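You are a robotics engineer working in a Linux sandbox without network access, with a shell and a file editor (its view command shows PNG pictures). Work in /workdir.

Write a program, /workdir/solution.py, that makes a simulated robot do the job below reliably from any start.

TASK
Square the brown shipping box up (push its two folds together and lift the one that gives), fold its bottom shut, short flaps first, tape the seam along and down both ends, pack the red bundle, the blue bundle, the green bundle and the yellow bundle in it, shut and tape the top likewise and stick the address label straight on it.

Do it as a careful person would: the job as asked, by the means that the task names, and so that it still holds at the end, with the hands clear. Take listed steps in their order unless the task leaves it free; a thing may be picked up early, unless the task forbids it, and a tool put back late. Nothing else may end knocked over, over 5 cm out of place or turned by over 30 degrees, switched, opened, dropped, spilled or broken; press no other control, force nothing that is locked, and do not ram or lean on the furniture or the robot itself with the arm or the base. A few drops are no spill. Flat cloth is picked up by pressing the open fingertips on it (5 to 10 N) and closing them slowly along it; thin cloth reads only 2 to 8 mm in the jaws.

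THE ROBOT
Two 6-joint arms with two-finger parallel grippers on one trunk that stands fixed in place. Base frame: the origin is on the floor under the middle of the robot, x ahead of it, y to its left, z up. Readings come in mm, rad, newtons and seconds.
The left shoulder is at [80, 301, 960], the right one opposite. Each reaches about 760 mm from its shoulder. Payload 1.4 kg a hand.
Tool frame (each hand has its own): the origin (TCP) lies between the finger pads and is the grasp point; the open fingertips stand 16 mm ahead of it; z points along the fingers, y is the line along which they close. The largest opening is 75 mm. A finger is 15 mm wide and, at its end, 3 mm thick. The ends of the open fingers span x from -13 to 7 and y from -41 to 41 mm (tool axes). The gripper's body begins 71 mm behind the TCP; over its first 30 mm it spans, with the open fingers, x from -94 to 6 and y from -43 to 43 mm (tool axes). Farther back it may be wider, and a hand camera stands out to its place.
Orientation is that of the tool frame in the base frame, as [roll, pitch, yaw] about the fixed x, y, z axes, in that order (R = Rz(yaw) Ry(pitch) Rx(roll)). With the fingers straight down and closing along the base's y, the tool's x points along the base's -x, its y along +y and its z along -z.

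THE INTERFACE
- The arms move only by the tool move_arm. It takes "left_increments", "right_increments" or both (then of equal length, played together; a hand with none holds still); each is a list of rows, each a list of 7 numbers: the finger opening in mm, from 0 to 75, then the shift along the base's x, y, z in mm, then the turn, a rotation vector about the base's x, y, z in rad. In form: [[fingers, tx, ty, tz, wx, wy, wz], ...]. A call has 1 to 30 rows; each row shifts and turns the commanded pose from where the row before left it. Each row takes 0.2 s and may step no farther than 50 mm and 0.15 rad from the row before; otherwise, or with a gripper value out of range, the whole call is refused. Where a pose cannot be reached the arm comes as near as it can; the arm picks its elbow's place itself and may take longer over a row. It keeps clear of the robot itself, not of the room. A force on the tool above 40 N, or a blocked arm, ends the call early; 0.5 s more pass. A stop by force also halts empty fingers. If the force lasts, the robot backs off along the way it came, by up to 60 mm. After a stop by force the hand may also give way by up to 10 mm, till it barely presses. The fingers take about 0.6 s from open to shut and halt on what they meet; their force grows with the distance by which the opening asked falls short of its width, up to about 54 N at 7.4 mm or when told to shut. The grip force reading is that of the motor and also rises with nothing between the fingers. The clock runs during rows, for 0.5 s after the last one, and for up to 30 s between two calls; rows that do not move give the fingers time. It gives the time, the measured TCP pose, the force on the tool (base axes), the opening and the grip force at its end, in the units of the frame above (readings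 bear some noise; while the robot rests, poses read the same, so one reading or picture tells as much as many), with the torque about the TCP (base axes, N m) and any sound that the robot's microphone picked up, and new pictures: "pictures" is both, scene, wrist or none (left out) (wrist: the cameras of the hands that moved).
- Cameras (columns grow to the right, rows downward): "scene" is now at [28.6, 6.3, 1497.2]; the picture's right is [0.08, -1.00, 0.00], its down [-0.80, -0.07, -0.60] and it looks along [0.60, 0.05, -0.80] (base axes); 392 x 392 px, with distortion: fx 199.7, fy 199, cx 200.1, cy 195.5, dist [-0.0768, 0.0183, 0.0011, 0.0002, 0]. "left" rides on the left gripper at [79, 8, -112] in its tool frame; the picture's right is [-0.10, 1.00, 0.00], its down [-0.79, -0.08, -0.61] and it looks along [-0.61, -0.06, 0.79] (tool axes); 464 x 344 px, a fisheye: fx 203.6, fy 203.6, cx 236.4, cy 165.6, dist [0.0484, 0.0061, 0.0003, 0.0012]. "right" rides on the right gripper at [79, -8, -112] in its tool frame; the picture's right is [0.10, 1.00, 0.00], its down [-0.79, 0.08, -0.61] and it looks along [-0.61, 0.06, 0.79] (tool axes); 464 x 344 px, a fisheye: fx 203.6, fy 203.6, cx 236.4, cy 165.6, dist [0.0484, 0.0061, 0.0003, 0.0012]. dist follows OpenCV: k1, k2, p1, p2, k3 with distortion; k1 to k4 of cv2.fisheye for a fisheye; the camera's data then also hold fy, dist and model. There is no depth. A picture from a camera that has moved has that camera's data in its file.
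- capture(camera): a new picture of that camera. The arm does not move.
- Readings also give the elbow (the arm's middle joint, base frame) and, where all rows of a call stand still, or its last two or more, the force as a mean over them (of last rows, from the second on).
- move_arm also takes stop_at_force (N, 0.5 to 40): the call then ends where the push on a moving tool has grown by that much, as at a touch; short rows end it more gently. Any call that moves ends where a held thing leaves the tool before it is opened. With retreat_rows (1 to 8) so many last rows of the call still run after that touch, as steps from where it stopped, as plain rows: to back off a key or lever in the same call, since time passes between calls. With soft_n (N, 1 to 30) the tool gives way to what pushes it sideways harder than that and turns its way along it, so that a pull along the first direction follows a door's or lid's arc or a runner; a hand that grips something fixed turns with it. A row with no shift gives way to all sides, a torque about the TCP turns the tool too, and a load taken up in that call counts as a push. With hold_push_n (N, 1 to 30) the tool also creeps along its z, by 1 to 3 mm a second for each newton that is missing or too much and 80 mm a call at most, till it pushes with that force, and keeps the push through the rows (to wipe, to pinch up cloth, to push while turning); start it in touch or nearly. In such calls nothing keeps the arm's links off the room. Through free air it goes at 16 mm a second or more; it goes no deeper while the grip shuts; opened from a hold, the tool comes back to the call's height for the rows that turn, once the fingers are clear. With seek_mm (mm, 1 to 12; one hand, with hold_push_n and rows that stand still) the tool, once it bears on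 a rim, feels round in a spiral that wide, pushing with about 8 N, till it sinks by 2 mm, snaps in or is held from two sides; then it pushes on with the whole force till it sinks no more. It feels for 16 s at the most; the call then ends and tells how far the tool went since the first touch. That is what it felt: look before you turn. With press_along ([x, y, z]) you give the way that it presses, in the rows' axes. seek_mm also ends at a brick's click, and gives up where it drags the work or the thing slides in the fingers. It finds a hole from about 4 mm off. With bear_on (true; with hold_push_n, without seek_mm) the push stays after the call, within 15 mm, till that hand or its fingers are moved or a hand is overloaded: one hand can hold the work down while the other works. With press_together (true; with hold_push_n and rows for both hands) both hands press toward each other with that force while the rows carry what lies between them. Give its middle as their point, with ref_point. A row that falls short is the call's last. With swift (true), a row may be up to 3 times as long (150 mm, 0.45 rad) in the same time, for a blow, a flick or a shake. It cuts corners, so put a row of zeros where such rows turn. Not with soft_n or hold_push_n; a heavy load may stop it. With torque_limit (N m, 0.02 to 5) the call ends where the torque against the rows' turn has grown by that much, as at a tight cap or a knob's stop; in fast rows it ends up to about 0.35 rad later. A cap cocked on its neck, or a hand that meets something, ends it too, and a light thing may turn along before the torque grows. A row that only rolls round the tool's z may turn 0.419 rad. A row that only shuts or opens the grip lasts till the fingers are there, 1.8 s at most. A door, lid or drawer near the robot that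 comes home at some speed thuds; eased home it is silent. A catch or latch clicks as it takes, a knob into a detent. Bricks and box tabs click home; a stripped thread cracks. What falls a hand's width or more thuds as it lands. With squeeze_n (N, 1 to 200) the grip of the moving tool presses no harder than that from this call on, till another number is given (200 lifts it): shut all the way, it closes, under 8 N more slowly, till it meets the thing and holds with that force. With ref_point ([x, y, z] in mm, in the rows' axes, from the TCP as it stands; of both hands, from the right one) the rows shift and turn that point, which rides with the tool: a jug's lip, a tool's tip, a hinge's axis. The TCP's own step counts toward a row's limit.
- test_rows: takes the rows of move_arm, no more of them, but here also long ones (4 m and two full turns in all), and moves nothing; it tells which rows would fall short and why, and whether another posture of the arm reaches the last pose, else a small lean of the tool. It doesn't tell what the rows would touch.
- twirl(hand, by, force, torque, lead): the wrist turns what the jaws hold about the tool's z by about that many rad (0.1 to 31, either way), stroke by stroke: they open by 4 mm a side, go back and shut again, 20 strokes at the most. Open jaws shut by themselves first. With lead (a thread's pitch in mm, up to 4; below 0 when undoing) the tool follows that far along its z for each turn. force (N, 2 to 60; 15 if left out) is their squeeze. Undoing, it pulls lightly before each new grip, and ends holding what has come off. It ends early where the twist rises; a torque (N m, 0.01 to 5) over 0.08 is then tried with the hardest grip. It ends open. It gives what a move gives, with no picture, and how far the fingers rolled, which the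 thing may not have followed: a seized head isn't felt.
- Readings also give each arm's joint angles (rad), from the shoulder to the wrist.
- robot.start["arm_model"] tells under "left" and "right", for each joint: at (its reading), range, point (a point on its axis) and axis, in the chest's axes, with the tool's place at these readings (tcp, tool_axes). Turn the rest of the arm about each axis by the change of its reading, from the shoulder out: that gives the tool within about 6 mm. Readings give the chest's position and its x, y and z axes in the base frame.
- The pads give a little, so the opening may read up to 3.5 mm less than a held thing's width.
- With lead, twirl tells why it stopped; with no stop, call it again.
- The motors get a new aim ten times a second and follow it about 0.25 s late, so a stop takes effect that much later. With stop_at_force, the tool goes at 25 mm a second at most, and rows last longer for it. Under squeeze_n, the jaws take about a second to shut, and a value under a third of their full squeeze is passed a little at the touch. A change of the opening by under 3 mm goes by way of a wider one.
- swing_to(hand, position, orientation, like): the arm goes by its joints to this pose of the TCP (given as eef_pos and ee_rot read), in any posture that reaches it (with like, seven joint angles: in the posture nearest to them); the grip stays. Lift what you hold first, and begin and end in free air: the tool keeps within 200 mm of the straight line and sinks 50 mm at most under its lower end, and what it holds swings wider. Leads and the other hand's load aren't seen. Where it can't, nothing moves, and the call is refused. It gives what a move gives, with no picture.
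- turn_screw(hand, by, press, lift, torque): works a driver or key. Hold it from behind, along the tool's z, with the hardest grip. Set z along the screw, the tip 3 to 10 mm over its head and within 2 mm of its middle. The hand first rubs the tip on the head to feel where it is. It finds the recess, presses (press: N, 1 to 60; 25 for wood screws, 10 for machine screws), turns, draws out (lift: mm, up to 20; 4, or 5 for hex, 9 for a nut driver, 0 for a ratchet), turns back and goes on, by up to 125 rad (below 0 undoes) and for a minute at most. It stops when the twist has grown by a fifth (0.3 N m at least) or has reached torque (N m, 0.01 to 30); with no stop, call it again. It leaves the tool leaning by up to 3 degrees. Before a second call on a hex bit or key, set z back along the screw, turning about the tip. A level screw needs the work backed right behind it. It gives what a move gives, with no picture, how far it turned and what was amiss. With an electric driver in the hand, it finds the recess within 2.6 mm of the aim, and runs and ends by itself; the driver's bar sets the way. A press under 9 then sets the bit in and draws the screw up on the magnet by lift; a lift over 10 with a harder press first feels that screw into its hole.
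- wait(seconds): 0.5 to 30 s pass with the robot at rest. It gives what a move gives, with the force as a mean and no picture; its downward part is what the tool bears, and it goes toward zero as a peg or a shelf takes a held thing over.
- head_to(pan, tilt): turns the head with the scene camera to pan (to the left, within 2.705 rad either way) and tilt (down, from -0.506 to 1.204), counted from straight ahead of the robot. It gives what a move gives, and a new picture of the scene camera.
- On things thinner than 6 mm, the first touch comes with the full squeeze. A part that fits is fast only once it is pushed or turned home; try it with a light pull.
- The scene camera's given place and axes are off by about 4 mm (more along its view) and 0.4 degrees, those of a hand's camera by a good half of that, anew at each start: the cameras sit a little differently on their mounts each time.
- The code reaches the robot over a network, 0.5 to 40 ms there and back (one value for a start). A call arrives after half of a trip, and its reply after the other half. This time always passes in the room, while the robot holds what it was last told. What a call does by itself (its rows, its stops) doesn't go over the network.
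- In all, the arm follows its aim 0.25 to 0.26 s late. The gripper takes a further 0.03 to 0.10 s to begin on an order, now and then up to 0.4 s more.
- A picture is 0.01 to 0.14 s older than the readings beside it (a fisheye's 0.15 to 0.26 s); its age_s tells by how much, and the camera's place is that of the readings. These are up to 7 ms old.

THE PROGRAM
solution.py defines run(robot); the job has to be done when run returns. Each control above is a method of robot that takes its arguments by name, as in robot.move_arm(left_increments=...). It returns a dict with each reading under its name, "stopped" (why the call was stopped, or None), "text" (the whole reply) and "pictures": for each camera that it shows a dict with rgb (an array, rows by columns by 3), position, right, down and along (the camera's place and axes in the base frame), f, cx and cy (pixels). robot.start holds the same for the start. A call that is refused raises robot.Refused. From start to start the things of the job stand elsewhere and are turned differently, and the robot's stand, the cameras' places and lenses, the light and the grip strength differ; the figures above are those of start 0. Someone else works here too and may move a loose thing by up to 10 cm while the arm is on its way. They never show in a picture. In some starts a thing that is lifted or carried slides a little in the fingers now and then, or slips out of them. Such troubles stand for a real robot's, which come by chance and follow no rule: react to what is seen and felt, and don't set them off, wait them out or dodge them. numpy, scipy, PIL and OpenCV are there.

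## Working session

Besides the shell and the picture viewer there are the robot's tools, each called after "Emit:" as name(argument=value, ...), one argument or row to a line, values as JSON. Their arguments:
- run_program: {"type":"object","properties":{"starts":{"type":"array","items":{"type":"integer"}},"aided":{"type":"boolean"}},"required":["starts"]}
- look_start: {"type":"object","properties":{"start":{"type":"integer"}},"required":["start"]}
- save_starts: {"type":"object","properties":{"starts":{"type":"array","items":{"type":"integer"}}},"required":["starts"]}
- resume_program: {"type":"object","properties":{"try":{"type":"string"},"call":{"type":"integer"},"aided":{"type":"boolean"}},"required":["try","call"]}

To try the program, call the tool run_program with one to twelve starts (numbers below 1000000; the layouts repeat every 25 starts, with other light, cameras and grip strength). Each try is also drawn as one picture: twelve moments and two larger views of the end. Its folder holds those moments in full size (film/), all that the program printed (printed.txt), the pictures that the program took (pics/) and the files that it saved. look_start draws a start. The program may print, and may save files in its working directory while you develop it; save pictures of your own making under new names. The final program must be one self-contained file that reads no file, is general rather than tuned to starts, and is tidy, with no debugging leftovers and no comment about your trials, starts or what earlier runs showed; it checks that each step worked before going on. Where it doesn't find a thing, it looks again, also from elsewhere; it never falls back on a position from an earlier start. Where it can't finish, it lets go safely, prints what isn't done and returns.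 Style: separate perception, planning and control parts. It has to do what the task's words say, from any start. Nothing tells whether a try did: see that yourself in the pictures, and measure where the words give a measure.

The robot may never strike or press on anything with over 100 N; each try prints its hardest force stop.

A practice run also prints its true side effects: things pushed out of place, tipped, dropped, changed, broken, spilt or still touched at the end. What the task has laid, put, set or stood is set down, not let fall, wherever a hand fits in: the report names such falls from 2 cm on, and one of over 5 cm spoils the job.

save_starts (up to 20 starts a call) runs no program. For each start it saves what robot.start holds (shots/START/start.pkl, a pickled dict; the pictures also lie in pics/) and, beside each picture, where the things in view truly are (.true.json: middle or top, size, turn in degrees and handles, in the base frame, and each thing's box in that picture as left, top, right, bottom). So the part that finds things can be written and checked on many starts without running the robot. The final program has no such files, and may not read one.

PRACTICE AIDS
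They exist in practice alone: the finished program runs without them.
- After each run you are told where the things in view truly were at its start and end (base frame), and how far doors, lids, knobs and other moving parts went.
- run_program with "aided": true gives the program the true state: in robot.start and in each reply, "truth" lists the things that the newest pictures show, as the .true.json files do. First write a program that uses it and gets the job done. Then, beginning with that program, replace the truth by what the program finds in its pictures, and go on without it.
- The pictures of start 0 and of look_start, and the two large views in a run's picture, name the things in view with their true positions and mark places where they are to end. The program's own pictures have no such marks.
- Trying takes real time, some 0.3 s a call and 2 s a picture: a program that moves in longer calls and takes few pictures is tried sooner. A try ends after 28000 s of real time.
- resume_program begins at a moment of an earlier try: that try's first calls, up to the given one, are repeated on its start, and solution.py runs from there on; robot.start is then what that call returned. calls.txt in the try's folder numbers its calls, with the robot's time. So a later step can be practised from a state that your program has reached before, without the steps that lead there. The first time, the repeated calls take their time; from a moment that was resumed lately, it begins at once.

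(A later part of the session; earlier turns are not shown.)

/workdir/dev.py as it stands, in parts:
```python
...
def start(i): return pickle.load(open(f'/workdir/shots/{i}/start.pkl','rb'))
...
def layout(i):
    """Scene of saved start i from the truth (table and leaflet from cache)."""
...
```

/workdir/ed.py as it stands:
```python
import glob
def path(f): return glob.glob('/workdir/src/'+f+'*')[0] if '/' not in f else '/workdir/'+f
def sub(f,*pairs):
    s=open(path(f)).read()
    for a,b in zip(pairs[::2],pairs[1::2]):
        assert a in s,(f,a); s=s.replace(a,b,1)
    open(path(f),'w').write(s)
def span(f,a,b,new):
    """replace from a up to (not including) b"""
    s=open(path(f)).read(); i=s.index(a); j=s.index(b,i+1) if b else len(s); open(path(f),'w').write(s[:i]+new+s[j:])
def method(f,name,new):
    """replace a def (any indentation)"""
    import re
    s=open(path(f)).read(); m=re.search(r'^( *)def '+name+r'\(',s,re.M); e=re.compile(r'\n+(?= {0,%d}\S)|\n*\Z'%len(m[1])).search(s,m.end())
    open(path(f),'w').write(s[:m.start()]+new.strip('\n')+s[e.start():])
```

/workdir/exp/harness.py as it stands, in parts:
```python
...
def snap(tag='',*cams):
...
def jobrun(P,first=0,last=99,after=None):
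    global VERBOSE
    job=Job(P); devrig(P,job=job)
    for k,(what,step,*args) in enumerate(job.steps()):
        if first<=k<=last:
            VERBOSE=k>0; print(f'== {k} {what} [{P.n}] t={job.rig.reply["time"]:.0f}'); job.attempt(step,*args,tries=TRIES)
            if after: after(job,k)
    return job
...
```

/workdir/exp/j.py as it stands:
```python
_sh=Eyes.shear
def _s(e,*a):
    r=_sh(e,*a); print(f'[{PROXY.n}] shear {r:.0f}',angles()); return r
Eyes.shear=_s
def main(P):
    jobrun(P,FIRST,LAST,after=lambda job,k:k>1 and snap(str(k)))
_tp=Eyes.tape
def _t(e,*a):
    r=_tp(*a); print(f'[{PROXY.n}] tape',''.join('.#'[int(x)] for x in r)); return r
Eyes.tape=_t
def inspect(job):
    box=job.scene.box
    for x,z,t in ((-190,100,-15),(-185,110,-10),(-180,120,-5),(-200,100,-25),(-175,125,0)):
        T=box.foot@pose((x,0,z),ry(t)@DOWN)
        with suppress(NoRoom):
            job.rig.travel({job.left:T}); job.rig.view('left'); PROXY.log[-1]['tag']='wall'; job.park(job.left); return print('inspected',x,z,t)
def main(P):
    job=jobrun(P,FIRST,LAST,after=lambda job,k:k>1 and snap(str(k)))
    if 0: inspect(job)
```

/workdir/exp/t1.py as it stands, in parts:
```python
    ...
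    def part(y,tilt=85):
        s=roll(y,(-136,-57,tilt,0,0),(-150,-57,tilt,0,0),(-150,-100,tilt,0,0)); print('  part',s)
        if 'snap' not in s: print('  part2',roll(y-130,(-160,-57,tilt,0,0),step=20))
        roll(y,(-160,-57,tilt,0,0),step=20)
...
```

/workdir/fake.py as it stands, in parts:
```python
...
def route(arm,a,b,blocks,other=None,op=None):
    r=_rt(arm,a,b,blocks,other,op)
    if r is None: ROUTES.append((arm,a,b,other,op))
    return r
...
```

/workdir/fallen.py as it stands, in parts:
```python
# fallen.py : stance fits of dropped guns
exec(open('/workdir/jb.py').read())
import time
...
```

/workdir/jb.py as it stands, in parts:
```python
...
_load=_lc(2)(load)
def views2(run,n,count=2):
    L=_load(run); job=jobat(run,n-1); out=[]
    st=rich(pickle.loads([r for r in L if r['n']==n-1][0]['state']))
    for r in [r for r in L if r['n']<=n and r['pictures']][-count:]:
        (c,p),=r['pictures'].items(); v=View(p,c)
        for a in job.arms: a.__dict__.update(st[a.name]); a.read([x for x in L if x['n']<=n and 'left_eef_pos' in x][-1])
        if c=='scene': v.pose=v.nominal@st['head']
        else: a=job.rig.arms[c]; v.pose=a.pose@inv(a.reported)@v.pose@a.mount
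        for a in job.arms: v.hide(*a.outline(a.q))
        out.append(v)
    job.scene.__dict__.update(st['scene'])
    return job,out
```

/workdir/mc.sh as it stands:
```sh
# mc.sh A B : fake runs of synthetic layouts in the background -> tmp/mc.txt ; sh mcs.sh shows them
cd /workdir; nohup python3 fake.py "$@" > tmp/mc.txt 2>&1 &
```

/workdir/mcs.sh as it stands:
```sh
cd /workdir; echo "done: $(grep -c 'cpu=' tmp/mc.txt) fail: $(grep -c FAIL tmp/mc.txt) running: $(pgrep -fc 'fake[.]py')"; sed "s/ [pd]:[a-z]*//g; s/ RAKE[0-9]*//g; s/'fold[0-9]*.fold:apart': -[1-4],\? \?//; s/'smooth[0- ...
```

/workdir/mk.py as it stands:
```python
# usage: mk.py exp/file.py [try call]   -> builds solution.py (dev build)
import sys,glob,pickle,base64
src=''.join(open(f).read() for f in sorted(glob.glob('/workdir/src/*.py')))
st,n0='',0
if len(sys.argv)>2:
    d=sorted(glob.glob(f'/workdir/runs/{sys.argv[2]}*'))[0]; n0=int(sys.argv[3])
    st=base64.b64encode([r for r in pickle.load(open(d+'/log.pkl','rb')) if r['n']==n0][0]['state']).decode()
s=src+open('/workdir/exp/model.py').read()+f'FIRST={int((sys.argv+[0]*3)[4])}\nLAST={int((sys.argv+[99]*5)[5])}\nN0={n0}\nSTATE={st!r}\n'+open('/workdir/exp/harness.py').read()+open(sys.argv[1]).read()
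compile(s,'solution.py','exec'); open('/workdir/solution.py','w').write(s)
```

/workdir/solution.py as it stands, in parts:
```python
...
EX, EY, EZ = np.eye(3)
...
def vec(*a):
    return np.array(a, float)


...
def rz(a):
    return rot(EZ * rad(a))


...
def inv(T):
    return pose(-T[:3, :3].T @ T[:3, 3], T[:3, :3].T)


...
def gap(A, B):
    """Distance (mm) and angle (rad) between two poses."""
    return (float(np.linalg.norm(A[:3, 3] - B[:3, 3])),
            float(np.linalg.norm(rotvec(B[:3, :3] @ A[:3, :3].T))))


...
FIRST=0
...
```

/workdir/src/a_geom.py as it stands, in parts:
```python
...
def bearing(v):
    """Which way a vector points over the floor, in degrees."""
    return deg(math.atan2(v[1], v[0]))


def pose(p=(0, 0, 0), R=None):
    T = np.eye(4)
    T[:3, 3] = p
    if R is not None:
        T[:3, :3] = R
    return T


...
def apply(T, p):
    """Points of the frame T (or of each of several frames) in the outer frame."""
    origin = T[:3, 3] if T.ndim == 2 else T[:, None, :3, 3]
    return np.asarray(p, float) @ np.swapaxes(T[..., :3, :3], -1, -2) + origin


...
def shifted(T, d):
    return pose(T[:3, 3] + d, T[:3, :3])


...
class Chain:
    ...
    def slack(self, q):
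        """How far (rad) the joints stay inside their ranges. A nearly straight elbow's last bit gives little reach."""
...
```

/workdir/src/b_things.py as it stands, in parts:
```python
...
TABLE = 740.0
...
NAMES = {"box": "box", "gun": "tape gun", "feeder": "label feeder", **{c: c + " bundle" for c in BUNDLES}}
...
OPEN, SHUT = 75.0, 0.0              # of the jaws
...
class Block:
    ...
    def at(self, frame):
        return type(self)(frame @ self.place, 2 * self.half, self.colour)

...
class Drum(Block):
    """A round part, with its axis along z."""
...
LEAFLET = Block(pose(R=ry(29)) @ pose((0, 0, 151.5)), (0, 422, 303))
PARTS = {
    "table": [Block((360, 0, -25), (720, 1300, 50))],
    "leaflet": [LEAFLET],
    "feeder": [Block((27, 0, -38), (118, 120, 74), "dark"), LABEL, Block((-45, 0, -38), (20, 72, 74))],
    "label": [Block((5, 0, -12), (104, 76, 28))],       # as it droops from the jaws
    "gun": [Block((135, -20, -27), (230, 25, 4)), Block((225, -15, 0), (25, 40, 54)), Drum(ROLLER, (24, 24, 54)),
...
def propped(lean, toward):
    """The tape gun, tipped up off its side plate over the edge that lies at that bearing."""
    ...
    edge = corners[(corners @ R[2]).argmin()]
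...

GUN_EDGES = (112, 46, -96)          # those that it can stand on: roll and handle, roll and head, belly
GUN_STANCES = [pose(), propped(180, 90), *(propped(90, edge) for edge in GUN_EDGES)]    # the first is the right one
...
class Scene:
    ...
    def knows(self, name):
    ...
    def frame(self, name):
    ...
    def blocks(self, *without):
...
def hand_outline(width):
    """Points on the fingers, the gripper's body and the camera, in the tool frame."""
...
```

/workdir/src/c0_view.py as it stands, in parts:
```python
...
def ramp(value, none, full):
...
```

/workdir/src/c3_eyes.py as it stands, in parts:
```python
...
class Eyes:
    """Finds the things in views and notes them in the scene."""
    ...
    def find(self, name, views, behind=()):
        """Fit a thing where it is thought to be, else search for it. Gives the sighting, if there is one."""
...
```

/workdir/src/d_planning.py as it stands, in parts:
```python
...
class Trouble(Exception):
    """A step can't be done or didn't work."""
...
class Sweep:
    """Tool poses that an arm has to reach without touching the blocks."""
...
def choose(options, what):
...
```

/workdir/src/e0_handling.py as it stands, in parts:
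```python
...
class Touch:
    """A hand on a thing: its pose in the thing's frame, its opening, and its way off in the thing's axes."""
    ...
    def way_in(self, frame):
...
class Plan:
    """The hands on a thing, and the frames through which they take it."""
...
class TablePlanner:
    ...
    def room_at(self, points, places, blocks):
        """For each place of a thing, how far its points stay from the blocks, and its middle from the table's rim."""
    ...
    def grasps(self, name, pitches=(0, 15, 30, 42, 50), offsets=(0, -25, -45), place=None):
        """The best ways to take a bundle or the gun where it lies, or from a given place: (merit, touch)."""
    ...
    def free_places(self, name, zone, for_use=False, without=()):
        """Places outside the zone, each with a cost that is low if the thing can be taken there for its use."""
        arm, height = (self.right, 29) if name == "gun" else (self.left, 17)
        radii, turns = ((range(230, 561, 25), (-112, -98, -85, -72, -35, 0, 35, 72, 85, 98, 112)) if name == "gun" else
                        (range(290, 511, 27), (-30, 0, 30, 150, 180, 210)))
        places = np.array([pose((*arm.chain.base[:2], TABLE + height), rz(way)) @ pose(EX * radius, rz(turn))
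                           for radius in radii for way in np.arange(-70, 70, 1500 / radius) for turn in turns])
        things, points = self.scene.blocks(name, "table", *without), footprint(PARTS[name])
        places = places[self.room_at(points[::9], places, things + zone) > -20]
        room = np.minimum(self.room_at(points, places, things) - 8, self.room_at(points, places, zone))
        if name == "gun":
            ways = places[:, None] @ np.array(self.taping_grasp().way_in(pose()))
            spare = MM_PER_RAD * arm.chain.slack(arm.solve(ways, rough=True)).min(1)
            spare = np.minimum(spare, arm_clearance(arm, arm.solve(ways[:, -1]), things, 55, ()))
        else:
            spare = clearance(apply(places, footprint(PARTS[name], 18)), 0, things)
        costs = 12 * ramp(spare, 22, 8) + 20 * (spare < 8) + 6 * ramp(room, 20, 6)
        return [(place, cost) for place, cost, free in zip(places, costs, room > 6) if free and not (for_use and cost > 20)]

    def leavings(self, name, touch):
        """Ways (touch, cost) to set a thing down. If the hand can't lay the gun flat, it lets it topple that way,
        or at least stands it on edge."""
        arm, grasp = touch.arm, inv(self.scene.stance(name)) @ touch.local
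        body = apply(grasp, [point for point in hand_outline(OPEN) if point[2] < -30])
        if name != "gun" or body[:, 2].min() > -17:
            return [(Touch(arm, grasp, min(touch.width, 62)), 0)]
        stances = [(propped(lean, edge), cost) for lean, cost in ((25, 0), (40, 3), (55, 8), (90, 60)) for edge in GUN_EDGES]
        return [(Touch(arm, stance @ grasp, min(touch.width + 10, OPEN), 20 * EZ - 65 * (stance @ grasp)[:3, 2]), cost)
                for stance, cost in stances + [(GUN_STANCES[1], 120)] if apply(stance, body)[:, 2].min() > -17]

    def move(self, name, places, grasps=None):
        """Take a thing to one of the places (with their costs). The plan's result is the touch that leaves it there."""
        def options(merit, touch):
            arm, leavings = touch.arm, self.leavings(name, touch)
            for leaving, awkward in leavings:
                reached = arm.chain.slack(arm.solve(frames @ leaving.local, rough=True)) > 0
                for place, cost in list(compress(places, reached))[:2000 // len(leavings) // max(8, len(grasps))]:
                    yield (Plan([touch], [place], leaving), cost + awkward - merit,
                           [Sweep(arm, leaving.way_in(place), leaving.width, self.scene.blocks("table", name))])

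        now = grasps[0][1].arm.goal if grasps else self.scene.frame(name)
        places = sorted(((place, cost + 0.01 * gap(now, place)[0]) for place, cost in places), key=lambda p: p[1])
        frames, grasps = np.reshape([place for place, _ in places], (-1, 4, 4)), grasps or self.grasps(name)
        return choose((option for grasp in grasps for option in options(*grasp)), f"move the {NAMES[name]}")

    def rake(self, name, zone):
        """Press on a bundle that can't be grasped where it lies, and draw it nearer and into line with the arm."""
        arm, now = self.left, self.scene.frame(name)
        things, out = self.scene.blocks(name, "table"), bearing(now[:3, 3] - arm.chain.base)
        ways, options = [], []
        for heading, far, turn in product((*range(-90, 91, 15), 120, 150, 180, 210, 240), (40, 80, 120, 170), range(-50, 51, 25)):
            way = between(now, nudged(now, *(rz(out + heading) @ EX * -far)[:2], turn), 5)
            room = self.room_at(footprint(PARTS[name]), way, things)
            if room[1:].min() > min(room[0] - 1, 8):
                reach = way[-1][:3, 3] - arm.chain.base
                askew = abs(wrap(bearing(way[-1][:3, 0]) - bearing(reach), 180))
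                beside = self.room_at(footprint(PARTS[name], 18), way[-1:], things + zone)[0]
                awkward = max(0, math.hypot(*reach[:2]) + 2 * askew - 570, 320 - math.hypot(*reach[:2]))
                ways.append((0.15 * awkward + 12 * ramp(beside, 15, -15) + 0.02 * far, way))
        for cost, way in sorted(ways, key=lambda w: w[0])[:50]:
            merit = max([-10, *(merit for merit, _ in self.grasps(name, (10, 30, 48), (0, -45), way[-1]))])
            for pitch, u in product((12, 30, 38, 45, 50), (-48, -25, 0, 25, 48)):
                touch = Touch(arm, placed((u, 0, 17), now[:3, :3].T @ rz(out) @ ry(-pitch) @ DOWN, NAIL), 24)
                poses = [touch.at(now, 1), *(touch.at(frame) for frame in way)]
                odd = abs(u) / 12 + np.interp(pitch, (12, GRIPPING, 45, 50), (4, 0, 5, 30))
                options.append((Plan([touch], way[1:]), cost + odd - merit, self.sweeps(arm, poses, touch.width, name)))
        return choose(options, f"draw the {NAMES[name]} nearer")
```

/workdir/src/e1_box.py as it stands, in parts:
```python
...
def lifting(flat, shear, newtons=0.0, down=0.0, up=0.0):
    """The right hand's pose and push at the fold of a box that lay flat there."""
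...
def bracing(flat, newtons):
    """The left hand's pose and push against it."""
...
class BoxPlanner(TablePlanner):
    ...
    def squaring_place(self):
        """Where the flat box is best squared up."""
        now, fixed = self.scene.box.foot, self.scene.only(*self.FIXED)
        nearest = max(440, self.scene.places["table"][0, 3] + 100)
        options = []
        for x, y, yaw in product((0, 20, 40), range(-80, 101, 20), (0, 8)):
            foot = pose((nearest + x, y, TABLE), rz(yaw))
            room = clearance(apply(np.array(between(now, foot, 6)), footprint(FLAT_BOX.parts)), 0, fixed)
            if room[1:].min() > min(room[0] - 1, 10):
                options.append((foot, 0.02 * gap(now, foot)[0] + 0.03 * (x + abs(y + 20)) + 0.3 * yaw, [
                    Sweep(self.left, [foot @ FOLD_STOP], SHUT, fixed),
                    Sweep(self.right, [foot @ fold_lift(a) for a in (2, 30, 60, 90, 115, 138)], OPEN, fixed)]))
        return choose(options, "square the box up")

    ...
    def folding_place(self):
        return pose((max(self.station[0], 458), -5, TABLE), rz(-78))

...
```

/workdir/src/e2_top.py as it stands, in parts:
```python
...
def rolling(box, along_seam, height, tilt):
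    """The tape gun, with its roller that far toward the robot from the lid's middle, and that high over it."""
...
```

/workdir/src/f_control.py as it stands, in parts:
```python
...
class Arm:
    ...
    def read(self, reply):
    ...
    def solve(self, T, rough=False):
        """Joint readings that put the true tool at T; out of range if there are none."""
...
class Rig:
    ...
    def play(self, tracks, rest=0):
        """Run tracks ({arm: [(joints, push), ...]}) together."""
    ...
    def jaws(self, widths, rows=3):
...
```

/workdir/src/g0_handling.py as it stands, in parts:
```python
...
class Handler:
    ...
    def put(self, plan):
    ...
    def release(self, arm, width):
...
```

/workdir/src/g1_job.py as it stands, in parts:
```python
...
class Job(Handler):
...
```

```bash
cd /workdir && cat > tmp/e.py <<'E'
exec(open('/workdir/ed.py').read())
span('e0','    def move(','    def rake(','''    def move(self, name, places, grasps=None):
        """Take a thing to one of the places (with their costs). The plan's result is the touch that leaves it there."""
        now = grasps[0][1].arm.goal if grasps else self.scene.frame(name)
        places = sorted(((place, cost + 0.01 * gap(now, place)[0]) for place, cost in places), key=lambda p: p[1])
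        frames, things = np.reshape([place for place, _ in places], (-1, 4, 4)), self.scene.blocks("table", name)
        ways = [(touch, leaving, held, cost - merit) for merit, touch in grasps or self.grasps(name)
                for leaving, held, cost in self.leavings(name, touch)]
        options = []
        for touch, leaving, held, awkward in ways:
            reached = touch.arm.chain.slack(touch.arm.solve(frames @ leaving.local, rough=True)) > 0
            options += [(Plan([touch], [place], leaving), cost + awkward,
                         [Sweep(touch.arm, leaving.way_in(place), leaving.width, things, held)])
                        for place, cost in list(compress(places, reached))[:min(250, 2000 // len(ways))]]
        return choose(options, f"move the {NAMES[name]}")

''')
method('e0','leavings','''    def leavings(self, name, touch):
        """Ways to set a thing down: the touch, the parts in the hand that may jut out of its place, and a cost.

        If the hand can't lay the gun flat, it leaves it to tip over onto its side plate, or at least stands it on edge.
        """
        arm, grasp = touch.arm, inv(self.scene.stance(name)) @ touch.local
        body = apply(grasp, [point for point in hand_outline(OPEN) if point[2] < -30])
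        if name != "gun" or body[:, 2].min() > -17:
            return [(Touch(arm, grasp, min(touch.width, 62)), (), 0)]
        held, width = [part.at(inv(grasp)) for part in PARTS[name]], min(touch.width + 10, OPEN)
        stances = [(propped(lean, edge), cost)
                   for lean, cost in ((25, 0), (40, 3), (55, 8), (90, 60)) for edge in GUN_EDGES]
        return [(Touch(arm, stance @ grasp, width, 20 * EZ - 65 * (stance @ grasp)[:3, 2]), held, cost)
                for stance, cost in stances + [(GUN_STANCES[1], 120)] if apply(stance, body)[:, 2].min() > -17]
''')
sub('e0','''        costs = 12 * ramp(spare, 22, 8) + 20 * (spare < 8) + 6 * ramp(room, 20, 6)
        return [(place, cost) for place, cost, free in zip(places, costs, room > 6) if free and not (for_use and cost > 20)]
''','''        costs = 12 * ramp(spare, 22, 8) + 20 * (spare < 8) + 6 * ramp(room, 20, 6)
        fit = (room > 6) & ((costs <= 20) | (not for_use))
        near_rim = ramp(self.room_at(points, places, []), 75, 10)       # should it slip, it would fall to the floor
        return list(zip(places[fit], (costs + 5 * near_rim)[fit]))
''')
E
python3 tmp/e.py; WHY=1 python3 fake.py 123 142 2>&1 | cut -c1-250
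```

```text
123/0 FAIL 1 making room: there is no room or reach to square the box up @make_room55 box[381. 112.] -5
     t=4 cpu=0
142/0 FAIL 6 turning the box over: there is no room or reach to turn the box @approach91<tip146<turn_over135 box[435.  20.] -27
    right opt0 sweep0 -127 slack j6:-45@3 table:2@3/[-13  30  16] feeder:-14@3/[-65  54 -45] gun:1@3/[ 6 31 16]
    p:red d:box p:gun p:gun p:gun  t=295 cpu=42
```

View /workdir/tmp/a.png

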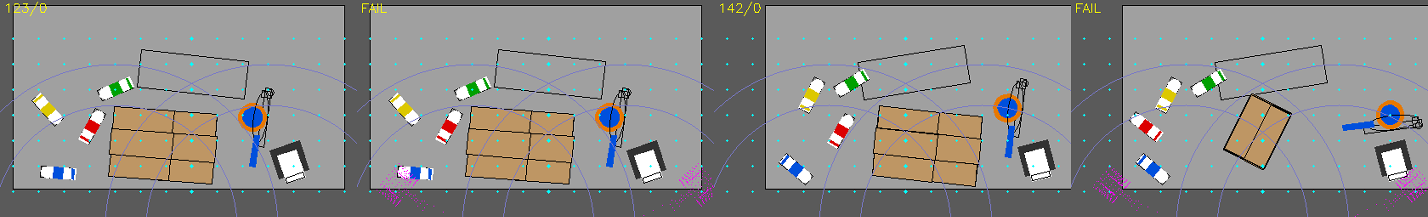

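```bash
cd /workdir && grep -n "def layout" -A32 dev.py; python3 - <<'E'
exec(open('/workdir/dev.py').read())
for i in [*range(15),123,142]:
    S=layout(i); T=S.places['table']; f=lambda P:'%4.0f %4.0f %3.0f'%(P[0,3],P[1,3],bearing(P[:3,0]))
    print('%3d'%i,f(T),'|',f(S.places['leaflet']),'|',f(inv(T)@S.places['leaflet']),'|',f(inv(T)@S.box.foot),'|',f(inv(T)@S.places['feeder']),'|',f(S.places['feeder']),'|',f(inv(T)@S.places['gun']))
E
sed -n 60,150p src/e2_top.py
```

```text
63:def layout(i):
64-    """Scene of saved start i from the truth (table and leaflet from cache)."""
65-    S=Scene(); f=f'/workdir/tmp/layout{i}.pkl'
66-    if i>=100: return synthetic(i)
67-    if not os.path.exists(f):
68-        L=load(f'037_start{i}') if i in(0,1,2,3,5,7,8,9) else [start(i)]
69-        v=viewof(replay(L),([r for r in L if r.get('tag')=='scene'] or L)[0],'scene'); E=Eyes(S); E.survey(v)
70-        if len(L)==1: S.places['table']=pose((*{4:(210,50),6:(260,-50),10:(260,50),11:(260,-50),12:(260,-50),13:(260,100),14:(260,100)}[i],TABLE))
71-        for n in NAMES: E.find(n,[v])
72-        S.places.update({k:v@pose(R=rz(180*(k in BUNDLES))) for k,v in true_places(truth0(i)).items()}); pickle.dump((S.places,S.box.foot),open(f,'wb'))
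73-    S.places,foot=pickle.load(open(f,'rb')); S.put('box',foot); S.places.setdefault('gun',pose((450,-330,769),rz(8))); return S
74-RGB=dict(brown=(190,150,100),white=(255,255,255),red=(220,0,0),blue=(0,80,220),green=(0,160,0),yellow=(220,200,0),orange=(230,120,0),dark=(50,50,50))
75-def topview(S,tag='',k=.3,extra=(),dots=()):
76-    im=np.full((int(850*k),int(1400*k),3),90,np.uint8)
77-    px=lambda p:np.c_[(750-p[:,1])*k,(950-p[:,0])*k].round().astype(np.int32)
78-    for b in S.blocks()+list(extra):
79-        h=cv2.convexHull(px(b.corners()))
80-        if b.colour or b.half[1]>600: cv2.fillConvexPoly(im,h,RGB.get(b.colour,(160,160,160)))
81-        if b.colour in(None,'brown'): cv2.polylines(im,[h],True,(0,0,0))
82-    for x in range(200,900,100):
83-        for y in range(-600,701,100): cv2.circle(im,tuple(px(np.array([[x,y]]))[0]),1 if y else 2,(0,255,255),-1)
84-    for s in(1,-1):
85-        for r in(480,640): cv2.circle(im,tuple(px(np.array([[60,300*s]]))[0]),int(r*k),(120,120,200))
86-    for d in dots:
87-        for u in px(d): cv2.circle(im,tuple(u),0,(255,0,255),-1)
88-    cv2.putText(im,str(tag),(4,14),0,.5,(255,255,0)); return im
89-def culprit(sw,scene):
90-    pts,rad_=sw.arm.outline(sw.track,sw.width,sw.held); out=[]
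91-    for n,bl in [(n,scene.only(n)) for n in (*scene.places,'box',*scene.packed)]+[('body',BODY)]:
92-        d=np.min([b.distance(pts[:,3:])-rad_[3:] for b in bl],0); k,j=np.unravel_index(d.argmin(),d.shape); j+=3
93-        if d.min()<12: out.append(f"{n}:{d.min():.0f}@{k}/"+(f'limb{j}' if j<15 else str(apply(inv(sw.arm.pose_at(sw.track[k])),pts[k,j]).round().astype(int))))
94-    ua=np.array([cdist(p[15:],p[:6]).min() for p in pts])-45
95-    m=np.degrees(np.minimum(sw.track-sw.arm.chain.lo,sw.arm.chain.hi-sw.track)); k,j=np.unravel_index(m.argmin(),m.shape)
  0  310  -44   0 |  785  -10   2 |  475   34   2 |  200   20  -0 |  259 -444  10 |  569 -488  10 |  138 -257  -5
  1  357  104   0 |  818   71  -1 |  460  -37  -2 |  135   39  -1 |  150 -450 -16 |  511 -345 -16 |  115 -255  -7
  2  259    4  -0 |  625  -95  -4 |  367  -96  -4 |  168   -0  -7 |  245 -429 -12 |  500 -427 -13 |   92 -300  -0
  3  313  100   0 |  805  240   0 |  492  140   0 |  156   78   9 |   93 -442 -25 |  406 -342 -25 |  127 -254   8
  4  355   48   0 |  787   23  -5 |  432  -28  -5 |  133   26   2 |  186 -448 -10 |  544 -398  -9 |  120 -280  -1
  5  208   56  -0 |  660  -15  12 |  452  -67  13 |  137  -17   3 |   85 -451   6 |  290 -396   6 |  131 -313   8
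  6  250  -52   0 |  736  -19   0 |  486   29  -0 |  201   23  -1 |  174 -420   1 |  428 -471   2 |  125 -299   2
  7  211   48   0 |  675   -5   0 |  464  -53   0 |  158   32  -5 |  113 -431   4 |  324 -383   4 |  102 -244  -9
  8  262  -48  -0 |  735   15   6 |  473   67   6 |  220   19  27 |  144 -463  16 |  402 -512  16 |  156 -296   4
  9  307   -4  -0 |  781  112  -7 |  473  120  -7 |  184   64  16 |  250 -461  -7 |  553 -467  -8 |  188 -284  12
 10  259   52  -0 |  742   27   6 |  483  -21   6 |  199   20  -0 |  157 -428 -35 |  413 -377 -36 |  189 -289  -0
 11  254 -104   0 |  737  -67  -0 |  484   33  -1 |  199   28  -1 |  170 -415   1 |  427 -517   2 |  123 -293   2
 12  260  -60   0 |  762  -17   3 |  502   38   2 |  211   42  25 |  294 -427  -5 |  557 -484  -5 |  201 -285  -1
 13  250  104   0 |  651   95   4 |  401   -9   4 |  227    9   4 |  139 -439   7 |  389 -335   7 |  114 -276  -6
 14  255   96   0 |  727  130  -0 |  472   30  -1 |  279   22  18 |  276 -456  21 |  535 -358  22 |  178 -284   6
123  210   50   0 |  587    3  -6 |  377  -47  -6 |  171   62  -5 |   88 -442  18 |  298 -392  18 |  150 -298  -8
142  210 -100   0 |  594  -45   9 |  384   55   9 |  168   15  -6 |   96 -419  15 |  306 -519  15 |  186 -310  -7
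                poses = [box.foot @ posing(angle) for angle in np.linspace(start, end, 6)]
                yield (touch, k, posing), 0.2 * abs(odd), self.sweeps(arm, [touch.at(box.foot, 1), *poses], width, "box")

        chosen = [choose(options(arm, *job), "fold the flaps") for arm, job in jobs.items()]
        return Plan([touch for touch, *_ in chosen], result={touch.arm: manner for touch, *manner in chosen})

    def swing(self, foot, bends):
        """The left hand pinches a flap and swings the box by it. With bends, it first bends the left long flap to one."""
        box, options = self.scene.box, []
        grips = [(2, 103, -90, pitch, 34, 1.5 * abs(pitch - 66)) for pitch in (66, 56, 74) if box.upper[1]]
        if not (bends and grips):
            grips += [(k, aside, turn, pitch, 70, 0.2 * pitch + 0.1 * abs(aside) + 3 * k)
                      for k, aside, turn, pitch in product([2] if bends else range(4), (0, 45, -45), (90, -90), (0, 15, 30))
                      if not box.upper[k] and (k > 1 or not aside)]
        for (k, *manner, width, cost), (back, up) in product(grips, ((55, 0), (15, 48))):
            start, posing = box.upper[k], partial(pinching, box, k, *manner)
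            touch = Touch(self.left, posing(start), width, EZ * (up + 15 * (width > 50)) - back * posing(start)[:3, 2])
            for held in bends or [start]:
                after = box.bent(k, max(0.56 * held, start)).changed(foot=foot)
                way = [*(box.foot @ posing(angle) for angle in np.linspace(start, held, 5)),
                       *(frame @ posing(np.clip(held, 0, 51)) for frame in between(box.foot, foot, 6)),
                       foot @ posing(after.upper[k])]
                way.append(way[-1] @ inv(touch.local) @ touch.at(pose(), 1))
                options.append((Plan([touch], way, after), cost + 0.15 * up - 4 * abs(held - start),
                                self.sweeps(self.left, [touch.at(box.foot, 1), *way], width, "box")))
        return choose(options, "turn the box by a flap")

    @cached_property
    def taping_feet(self):
        """At the station, or so far to its left that the gun finds room beside the box."""
        for farthest, aside, yaw in ((455, -5, -27), (447, 25, -25), (440, 50, -24)):
            feet = self.feet(yaw, aside, min(0, farthest - self.station[0]))
            if len(self.free_places("gun", [Block(feet[0][0], (270, 200, 400))], True, ("box", *BUNDLES))) > 8:
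                break
        return feet

    def can_tape(self):
        farthest = self.scene.box.foot @ rolling(self.scene.box, -175, 10, 87) @ self.TAPING_GRASP
        return Sweep(self.right, [farthest], OPEN).reach() > 5

    def hold(self, beside=False):
        """The left hand holds both long flaps down at their near end, or just the box, beside the seam."""
        box, options = self.scene.box, []
        ways = product((0, -30), [68], (-70, -58, -45), (55, 62)) if beside else product([-78], [0], (-25, -15), (42, 50))
        for x, y, turn, pitch in ways:
            local = box.lid @ placed((x, y, 0), rz(turn) @ ry(-pitch) @ DOWN, NAIL)
            touch = Touch(self.left, local, *((45, (0, 0, 30)) if beside else (OPEN, (0, 0, 70))))
            options.append((Plan([touch]), 0.1 * (turn + pitch - x),
                            self.sweeps(self.left, touch.way_in(box.foot), touch.width, "box")))
        return choose(options, "hold the box")

    def parting(self):
        """From the foot of the tape's near end, the gun draws away till the tape parts."""
        box, arm, options = self.scene.box, self.right, []
        for far, aside, tilt in product((175, 200, 225), (-135, -105), (55, 70, 85)):
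            guns = [rolling(box, 160, -58, 42), shifted(rolling(box, far, -40, tilt), EY * aside)]
            way = between(*(box.foot @ gun @ arm.grasp for gun in guns), 4)
            if math.hypot(far - 124, aside) > 135:
                options.append((way, 0.05 * tilt, [Sweep(arm, way, arm.width, self.scene.blocks("table"), None, allow=8)]))
        return best_few(options, 1, -np.inf)[0][1]

    def lowering(self, grasp):
        """Options for taking the next bundle down into the box: tool poses in the frame of the box's foot.

        The bundles go to the far end, so that the near short flap can be creased down past them.
        """
        y, tilt, layer = self.SLOTS[len(self.scene.packed)]
        foot, inside = self.scene.box.foot, self.scene.only("box", *self.scene.packed)
        for pitch, lean in product((0, -8), (0, 12, 22)):
            axes = rx(tilt) @ ry(-pitch) @ rz(0 if grasp[0, 0] < 0 else 180)
            height = 8 + 34 * layer - (PARTS["red"][0].corners() @ axes[2]).min()
            down = pose((34, y, height), axes) @ grasp
            top = pose(down[:3, 3] + (0, -0.4 * y, 200 - 34 * layer), ry(-lean) @ down[:3, :3])
            way = between(top, shifted(down, EZ * 15), 5) + [shifted(down, EX * (6 + 14 * layer))]
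            poses = [foot @ T for T in way]
            yield way, 0.1 * lean - 0.4 * pitch, [
                Sweep(self.left, poses, 50, inside, allow=12),
                Sweep(self.left, poses[:-1], 45, inside, [PARTS["red"][0].at(inv(grasp))], allow=10)]

    def take_for_packing(self, name):
        return choose(((Plan([touch]), cost - merit, sweeps) for merit, touch in self.grasps(name, (18, 24), (4,))
                       for _, cost, sweeps in self.lowering(touch.local)), f"pack the {NAMES[name]}")

    @property
    def packing_place(self):
        return pose((max(425, self.scene.places["table"][0, 3] + 105), 90, TABLE), rz(-25))

    def peering(self):
        """The left hand over the open box, with its camera looking in."""
        return self.scene.box.foot @ pose((-10, 0, 235), ry(-22) @ DOWN)
```

```bash
cd /workdir && cat > tmp/e.py <<'E'
exec(open('/workdir/ed.py').read())
sub('e0','''    @property
    def station(self):
        """Where the box is worked on."""
        return vec(np.clip(self.scene.places["table"][0, 3] + 120, 435, 470), 25, TABLE)
''','''    def spot(self, x, y, margin):
        """A point on the table, taken a little nearer if the instruction card stands within the margin behind it."""
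        edge = apply(self.scene.places["leaflet"], np.outer(np.linspace(-1, 1, 20), EY * LEAFLET.half))
        return vec(np.clip(edge[np.abs(edge[:, 1] - y) < 100, 0].min(initial=np.inf) - margin, x - 22, x), y, TABLE)

    @property
    def station(self):
        """Where the box is worked on."""
        return self.spot(np.clip(self.scene.places["table"][0, 3] + 120, 435, 470), 25, 170)
''')
sub('e1','pose((max(self.station[0], 458), -5, TABLE), rz(-78))','pose(self.spot(max(self.station[0], 458), -5, 135), rz(-78))',
'product((0, 20, 40), range(-80, 101, 20), (0, 8))','product((0, 20, 40, -15, -30), range(-80, 101, 20), (0, 8, -6))',
'0.03 * (x + abs(y + 20)) + 0.3 * yaw, [','cost, [','''                options.append((foot, 0.02''','''                cost = 0.03 * (max(x, -20 * x) + abs(y + 20)) + 0.3 * max(yaw, -6 * yaw)
                options.append((foot, 0.02''')
sub('e2','pose((max(425, self.scene.places["table"][0, 3] + 105), 90, TABLE), rz(-25))','pose(self.spot(max(425, self.scene.places["table"][0, 3] + 105), 90, 165), rz(-25))')
E
python3 tmp/e.py; WHY=2 python3 fake.py 123 142 2>&1 | cut -c1-250
cat > exp/jd.py <<'E'
exec_j=0
E
cat exp/j.py > exp/jd.py; cat >> exp/jd.py <<'E'
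TRIES=4
def _seed(): return np.random.default_rng(int(abs(PROXY.start['left_eef_pos'][0])*10+abs(PROXY.start['right_eef_pos'][1])*1000)+PROXY.n)
_ss=Job.start_strip; DROPPED=set()
def _ss2(job):
    key=len(job.scene.packed)
    if key in DROPPED: return _ss(job)
    DROPPED.add(key); rig,a,box=job.rig,job.right,job.scene.box
    goal=box.foot@shifted(rolling(box,-168,20,78),(0,-60,0))@a.grasp
    track=route(a,a.aimed,a.solve(goal),job.scene.blocks())
    n=int(len(track)*_seed().uniform(.3,.7))
    rig.play({a:list(zip(track[1:n]))}); G=a.pose@inv(a.grasp); print('DROP',n,len(track),G[:3,3].round())
    rig.jaws({a:21},rows=5); job.release(a,40); raise Trouble('injected drop')
Job.start_strip=_ss2
_ff=Eyes.find_fallen_gun
def _ff2(e,v):
    r=_ff(e,v); T=PROXY.truth.get('blue tape gun',{})
    print(f'[{PROXY.n}] stance',e.scene.gun_stance,r and round(r.worth,2),r and (r.place@e.scene.stance('gun'))[:3,3].round(),'true',T.get('handles'),T.get('tilt')); return r
Eyes.find_fallen_gun=_ff2
_of=Job.open_folds
def _of2(job,flat):
    k=_seed().integers(4)
    if 'of' in DROPPED or k>1: DROPPED.add('of'); return _of(job,flat)
    DROPPED.add('of'); stages=[(2,0),(2,28)],[(7,28)],[(15,17),(22,11),(32,7)][:2+k]
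    for stage,step in zip(stages,(5,4,7)): job.rig.move({job.left:[bracing(flat,n) for _,n in stage],job.right:[lifting(flat,*s) for s in stage]},step,rest=3)
    raise Trouble('injected stop')
Job.open_folds=_of2
E
sed -n 95,128p exp/harness.py
```

```text
123/0 ok p:gun p:red d:box p:gun p:gun p:red p:blu p:gre p:gre p:yel p:gun p:gun  t=742 cpu=62
142/0 ok p:red d:box p:gun p:gun p:gun p:red p:blu p:gre p:gre p:yel p:gun p:gun {'smooth524.smooth:apart': -4} t=741 cpu=78
        pickle.dump(P.log,open('log.pkl','wb')); sys.stdout=old
def boxpose():
    T=PROXY.truth; f=vec(*T['box']['centre']); k=vec(*T['back wall']['centre'])
    return (f+k)/2, wrap(T['box']['yaw'],180)
ROL=vec(235,-30,0)
def gun(c,s,a,h,th):
    u=-s*math.cos(rad(th))-EZ*math.sin(rad(th)); v=-s*math.sin(rad(th))+EZ*math.cos(rad(th))
    return placed(c+s*a+EZ*h,np.column_stack([u,v,np.cross(u,v)]),ROL)
def gunpose(P):
    t=P.truth['blue tape gun']; print('   gun',{k:t[k] for k in('centre','yaw','tilt','handles','foot_top_z')})
def tell(name):
    t=PROXY.seen.get(name) or dict(PROXY.truth[name],stale=1); print('   ',name,*[f'{k}={t[k]}' for k in('centre','size','yaw','tilt','foot_top_z','stale') if k in t])
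def true_frame(name):
    T=PROXY.seen
    if name+' bundle' in T: t=T[name+' bundle']; return pose(t['centre'],rz(t['yaw']+180))
    if name=='gun' and 'blue tape gun' in T: t=T['blue tape gun']; return placed(t['centre'],rz(t['yaw']),(87,19,0))
    if name=='feeder' and 'address label' in T: t=T['address label']; return pose(t['centre'],rz(t['yaw']+90))
    if name=='box':
        for a,b in(('box','back wall'),('left wall','right wall')):
            if a in T and b in T: return pose((vec(*T[a]['centre'])+T[b]['centre'])/2,rz(PROXY.truth['box']['yaw']))
def angles():
    return ' '.join(''.join(w[0] for w in k.replace('back','k').split()[:2])+'%.0f'%t['now'] for k,t in sorted(PROXY.seen.items()) if 'now' in t and abs(t['now'])>2 and k not in('back wall','right wall'))+(' tilt%d'%PROXY.seen['box']['tilt'] if 'box' in PROXY.seen else '')
_find=Eyes.find
def _found(e,name,views,*a,**k):
    b=e.scene.frame(name) if e.scene.knows(name) else None
    ok=_find(e,name,views,*a,**k); T=true_frame(name); s=''
    if ok:
        A=e.scene.frame(name)
        if b is not None and name!='box' and gap(A,b)[0]<3 and len(views)==1: return ok
        s=f'{A[:2,3].round().astype(int)} {bearing(A[:3,0]):.0f}'+('' if b is None else f' moved{gap(A,b)[0]:.0f}')
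        if T is not None: s+=f' err{np.r_[(A-T)[:2,3],wrap(bearing(A[:3,0])-bearing(T[:3,0]),90 if name=="box" else 360)].round().astype(int)}'
    if VERBOSE or not ok: print(f'[{PROXY.n}] see{len(views)} {name}',s or 'NOT FOUND',angles() if name=='box' else '')
    return ok
Eyes.find=_found; VERBOSE=False
```

```bash
cd /workdir && sed -i 's/^    ok=_find(e,name,views,\*a,\*\*k); T=true_frame(name); s=.*/&\n    if a: return ok/' exp/harness.py && cat >> exp/jd.py <<'E'
def main(P): jobrun(P,FIRST,5,after=lambda job,k:k>1 and snap(str(k)))
E
python3 mk.py exp/jd.py && python3 percept.py 064_start75 064_start76 064_start77 2>&1 | tail -12; sh mc.sh 0 1 2 3 4 5 6 7 8 9 10 11 12 13 14 160 161 162 163 164 165 166 167 168 169 170 171 172 173 174
```

```text
The above exception was the direct cause of the following exception:

Traceback (most recent call last):
  File "/workdir/percept.py", line 22, in <module>
    mp.Pool(2).map(one,sys.argv[1:],1)
    ~~~~~~~~~~~~~~^^^^^^^^^^^^^^^^^^^^
IndexError: list index out of range
```

```bash
cd /workdir && cat > tmp/d.py <<'E'
exec(open('/workdir/jb.py').read())
new=list(PARTS['gun']); old=[*new[:4],Drum((129,27,25),(76,76,2),'blue'),new[-1]]
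for run in ('064_start75','064_start76','064_start77'):
    L=_load(run)
    ns=[r['n'] for r in L if 'right' in r['pictures'] and r['n']>50]
    o=[]
    for n in ns:
        job,vs=views2(run,n,2); sc=job.scene; a=job.right
        if sc.knows('gun') and gap(a.pose,sc.frame('gun'))[0]<130:
            G=sc.frame('gun'); r=[]
            for PARTS['gun'] in (old,new): sc.put('gun',G); r.append(job.eyes.find('gun',vs))
            o.append('%.2f/%.2f d%.1f'%(r[0].worth,r[1].worth,gap(r[0].place,r[1].place)[0]))
    print(run,o)
E
python3 tmp/d.py
```

```text
Traceback (most recent call last):
  File "/workdir/tmp/d.py", line 4, in <module>
    L=_load(run)
  File "<string>", line 35, in load
  File "<string>", line 33, in rundir
IndexError: list index out of range
```

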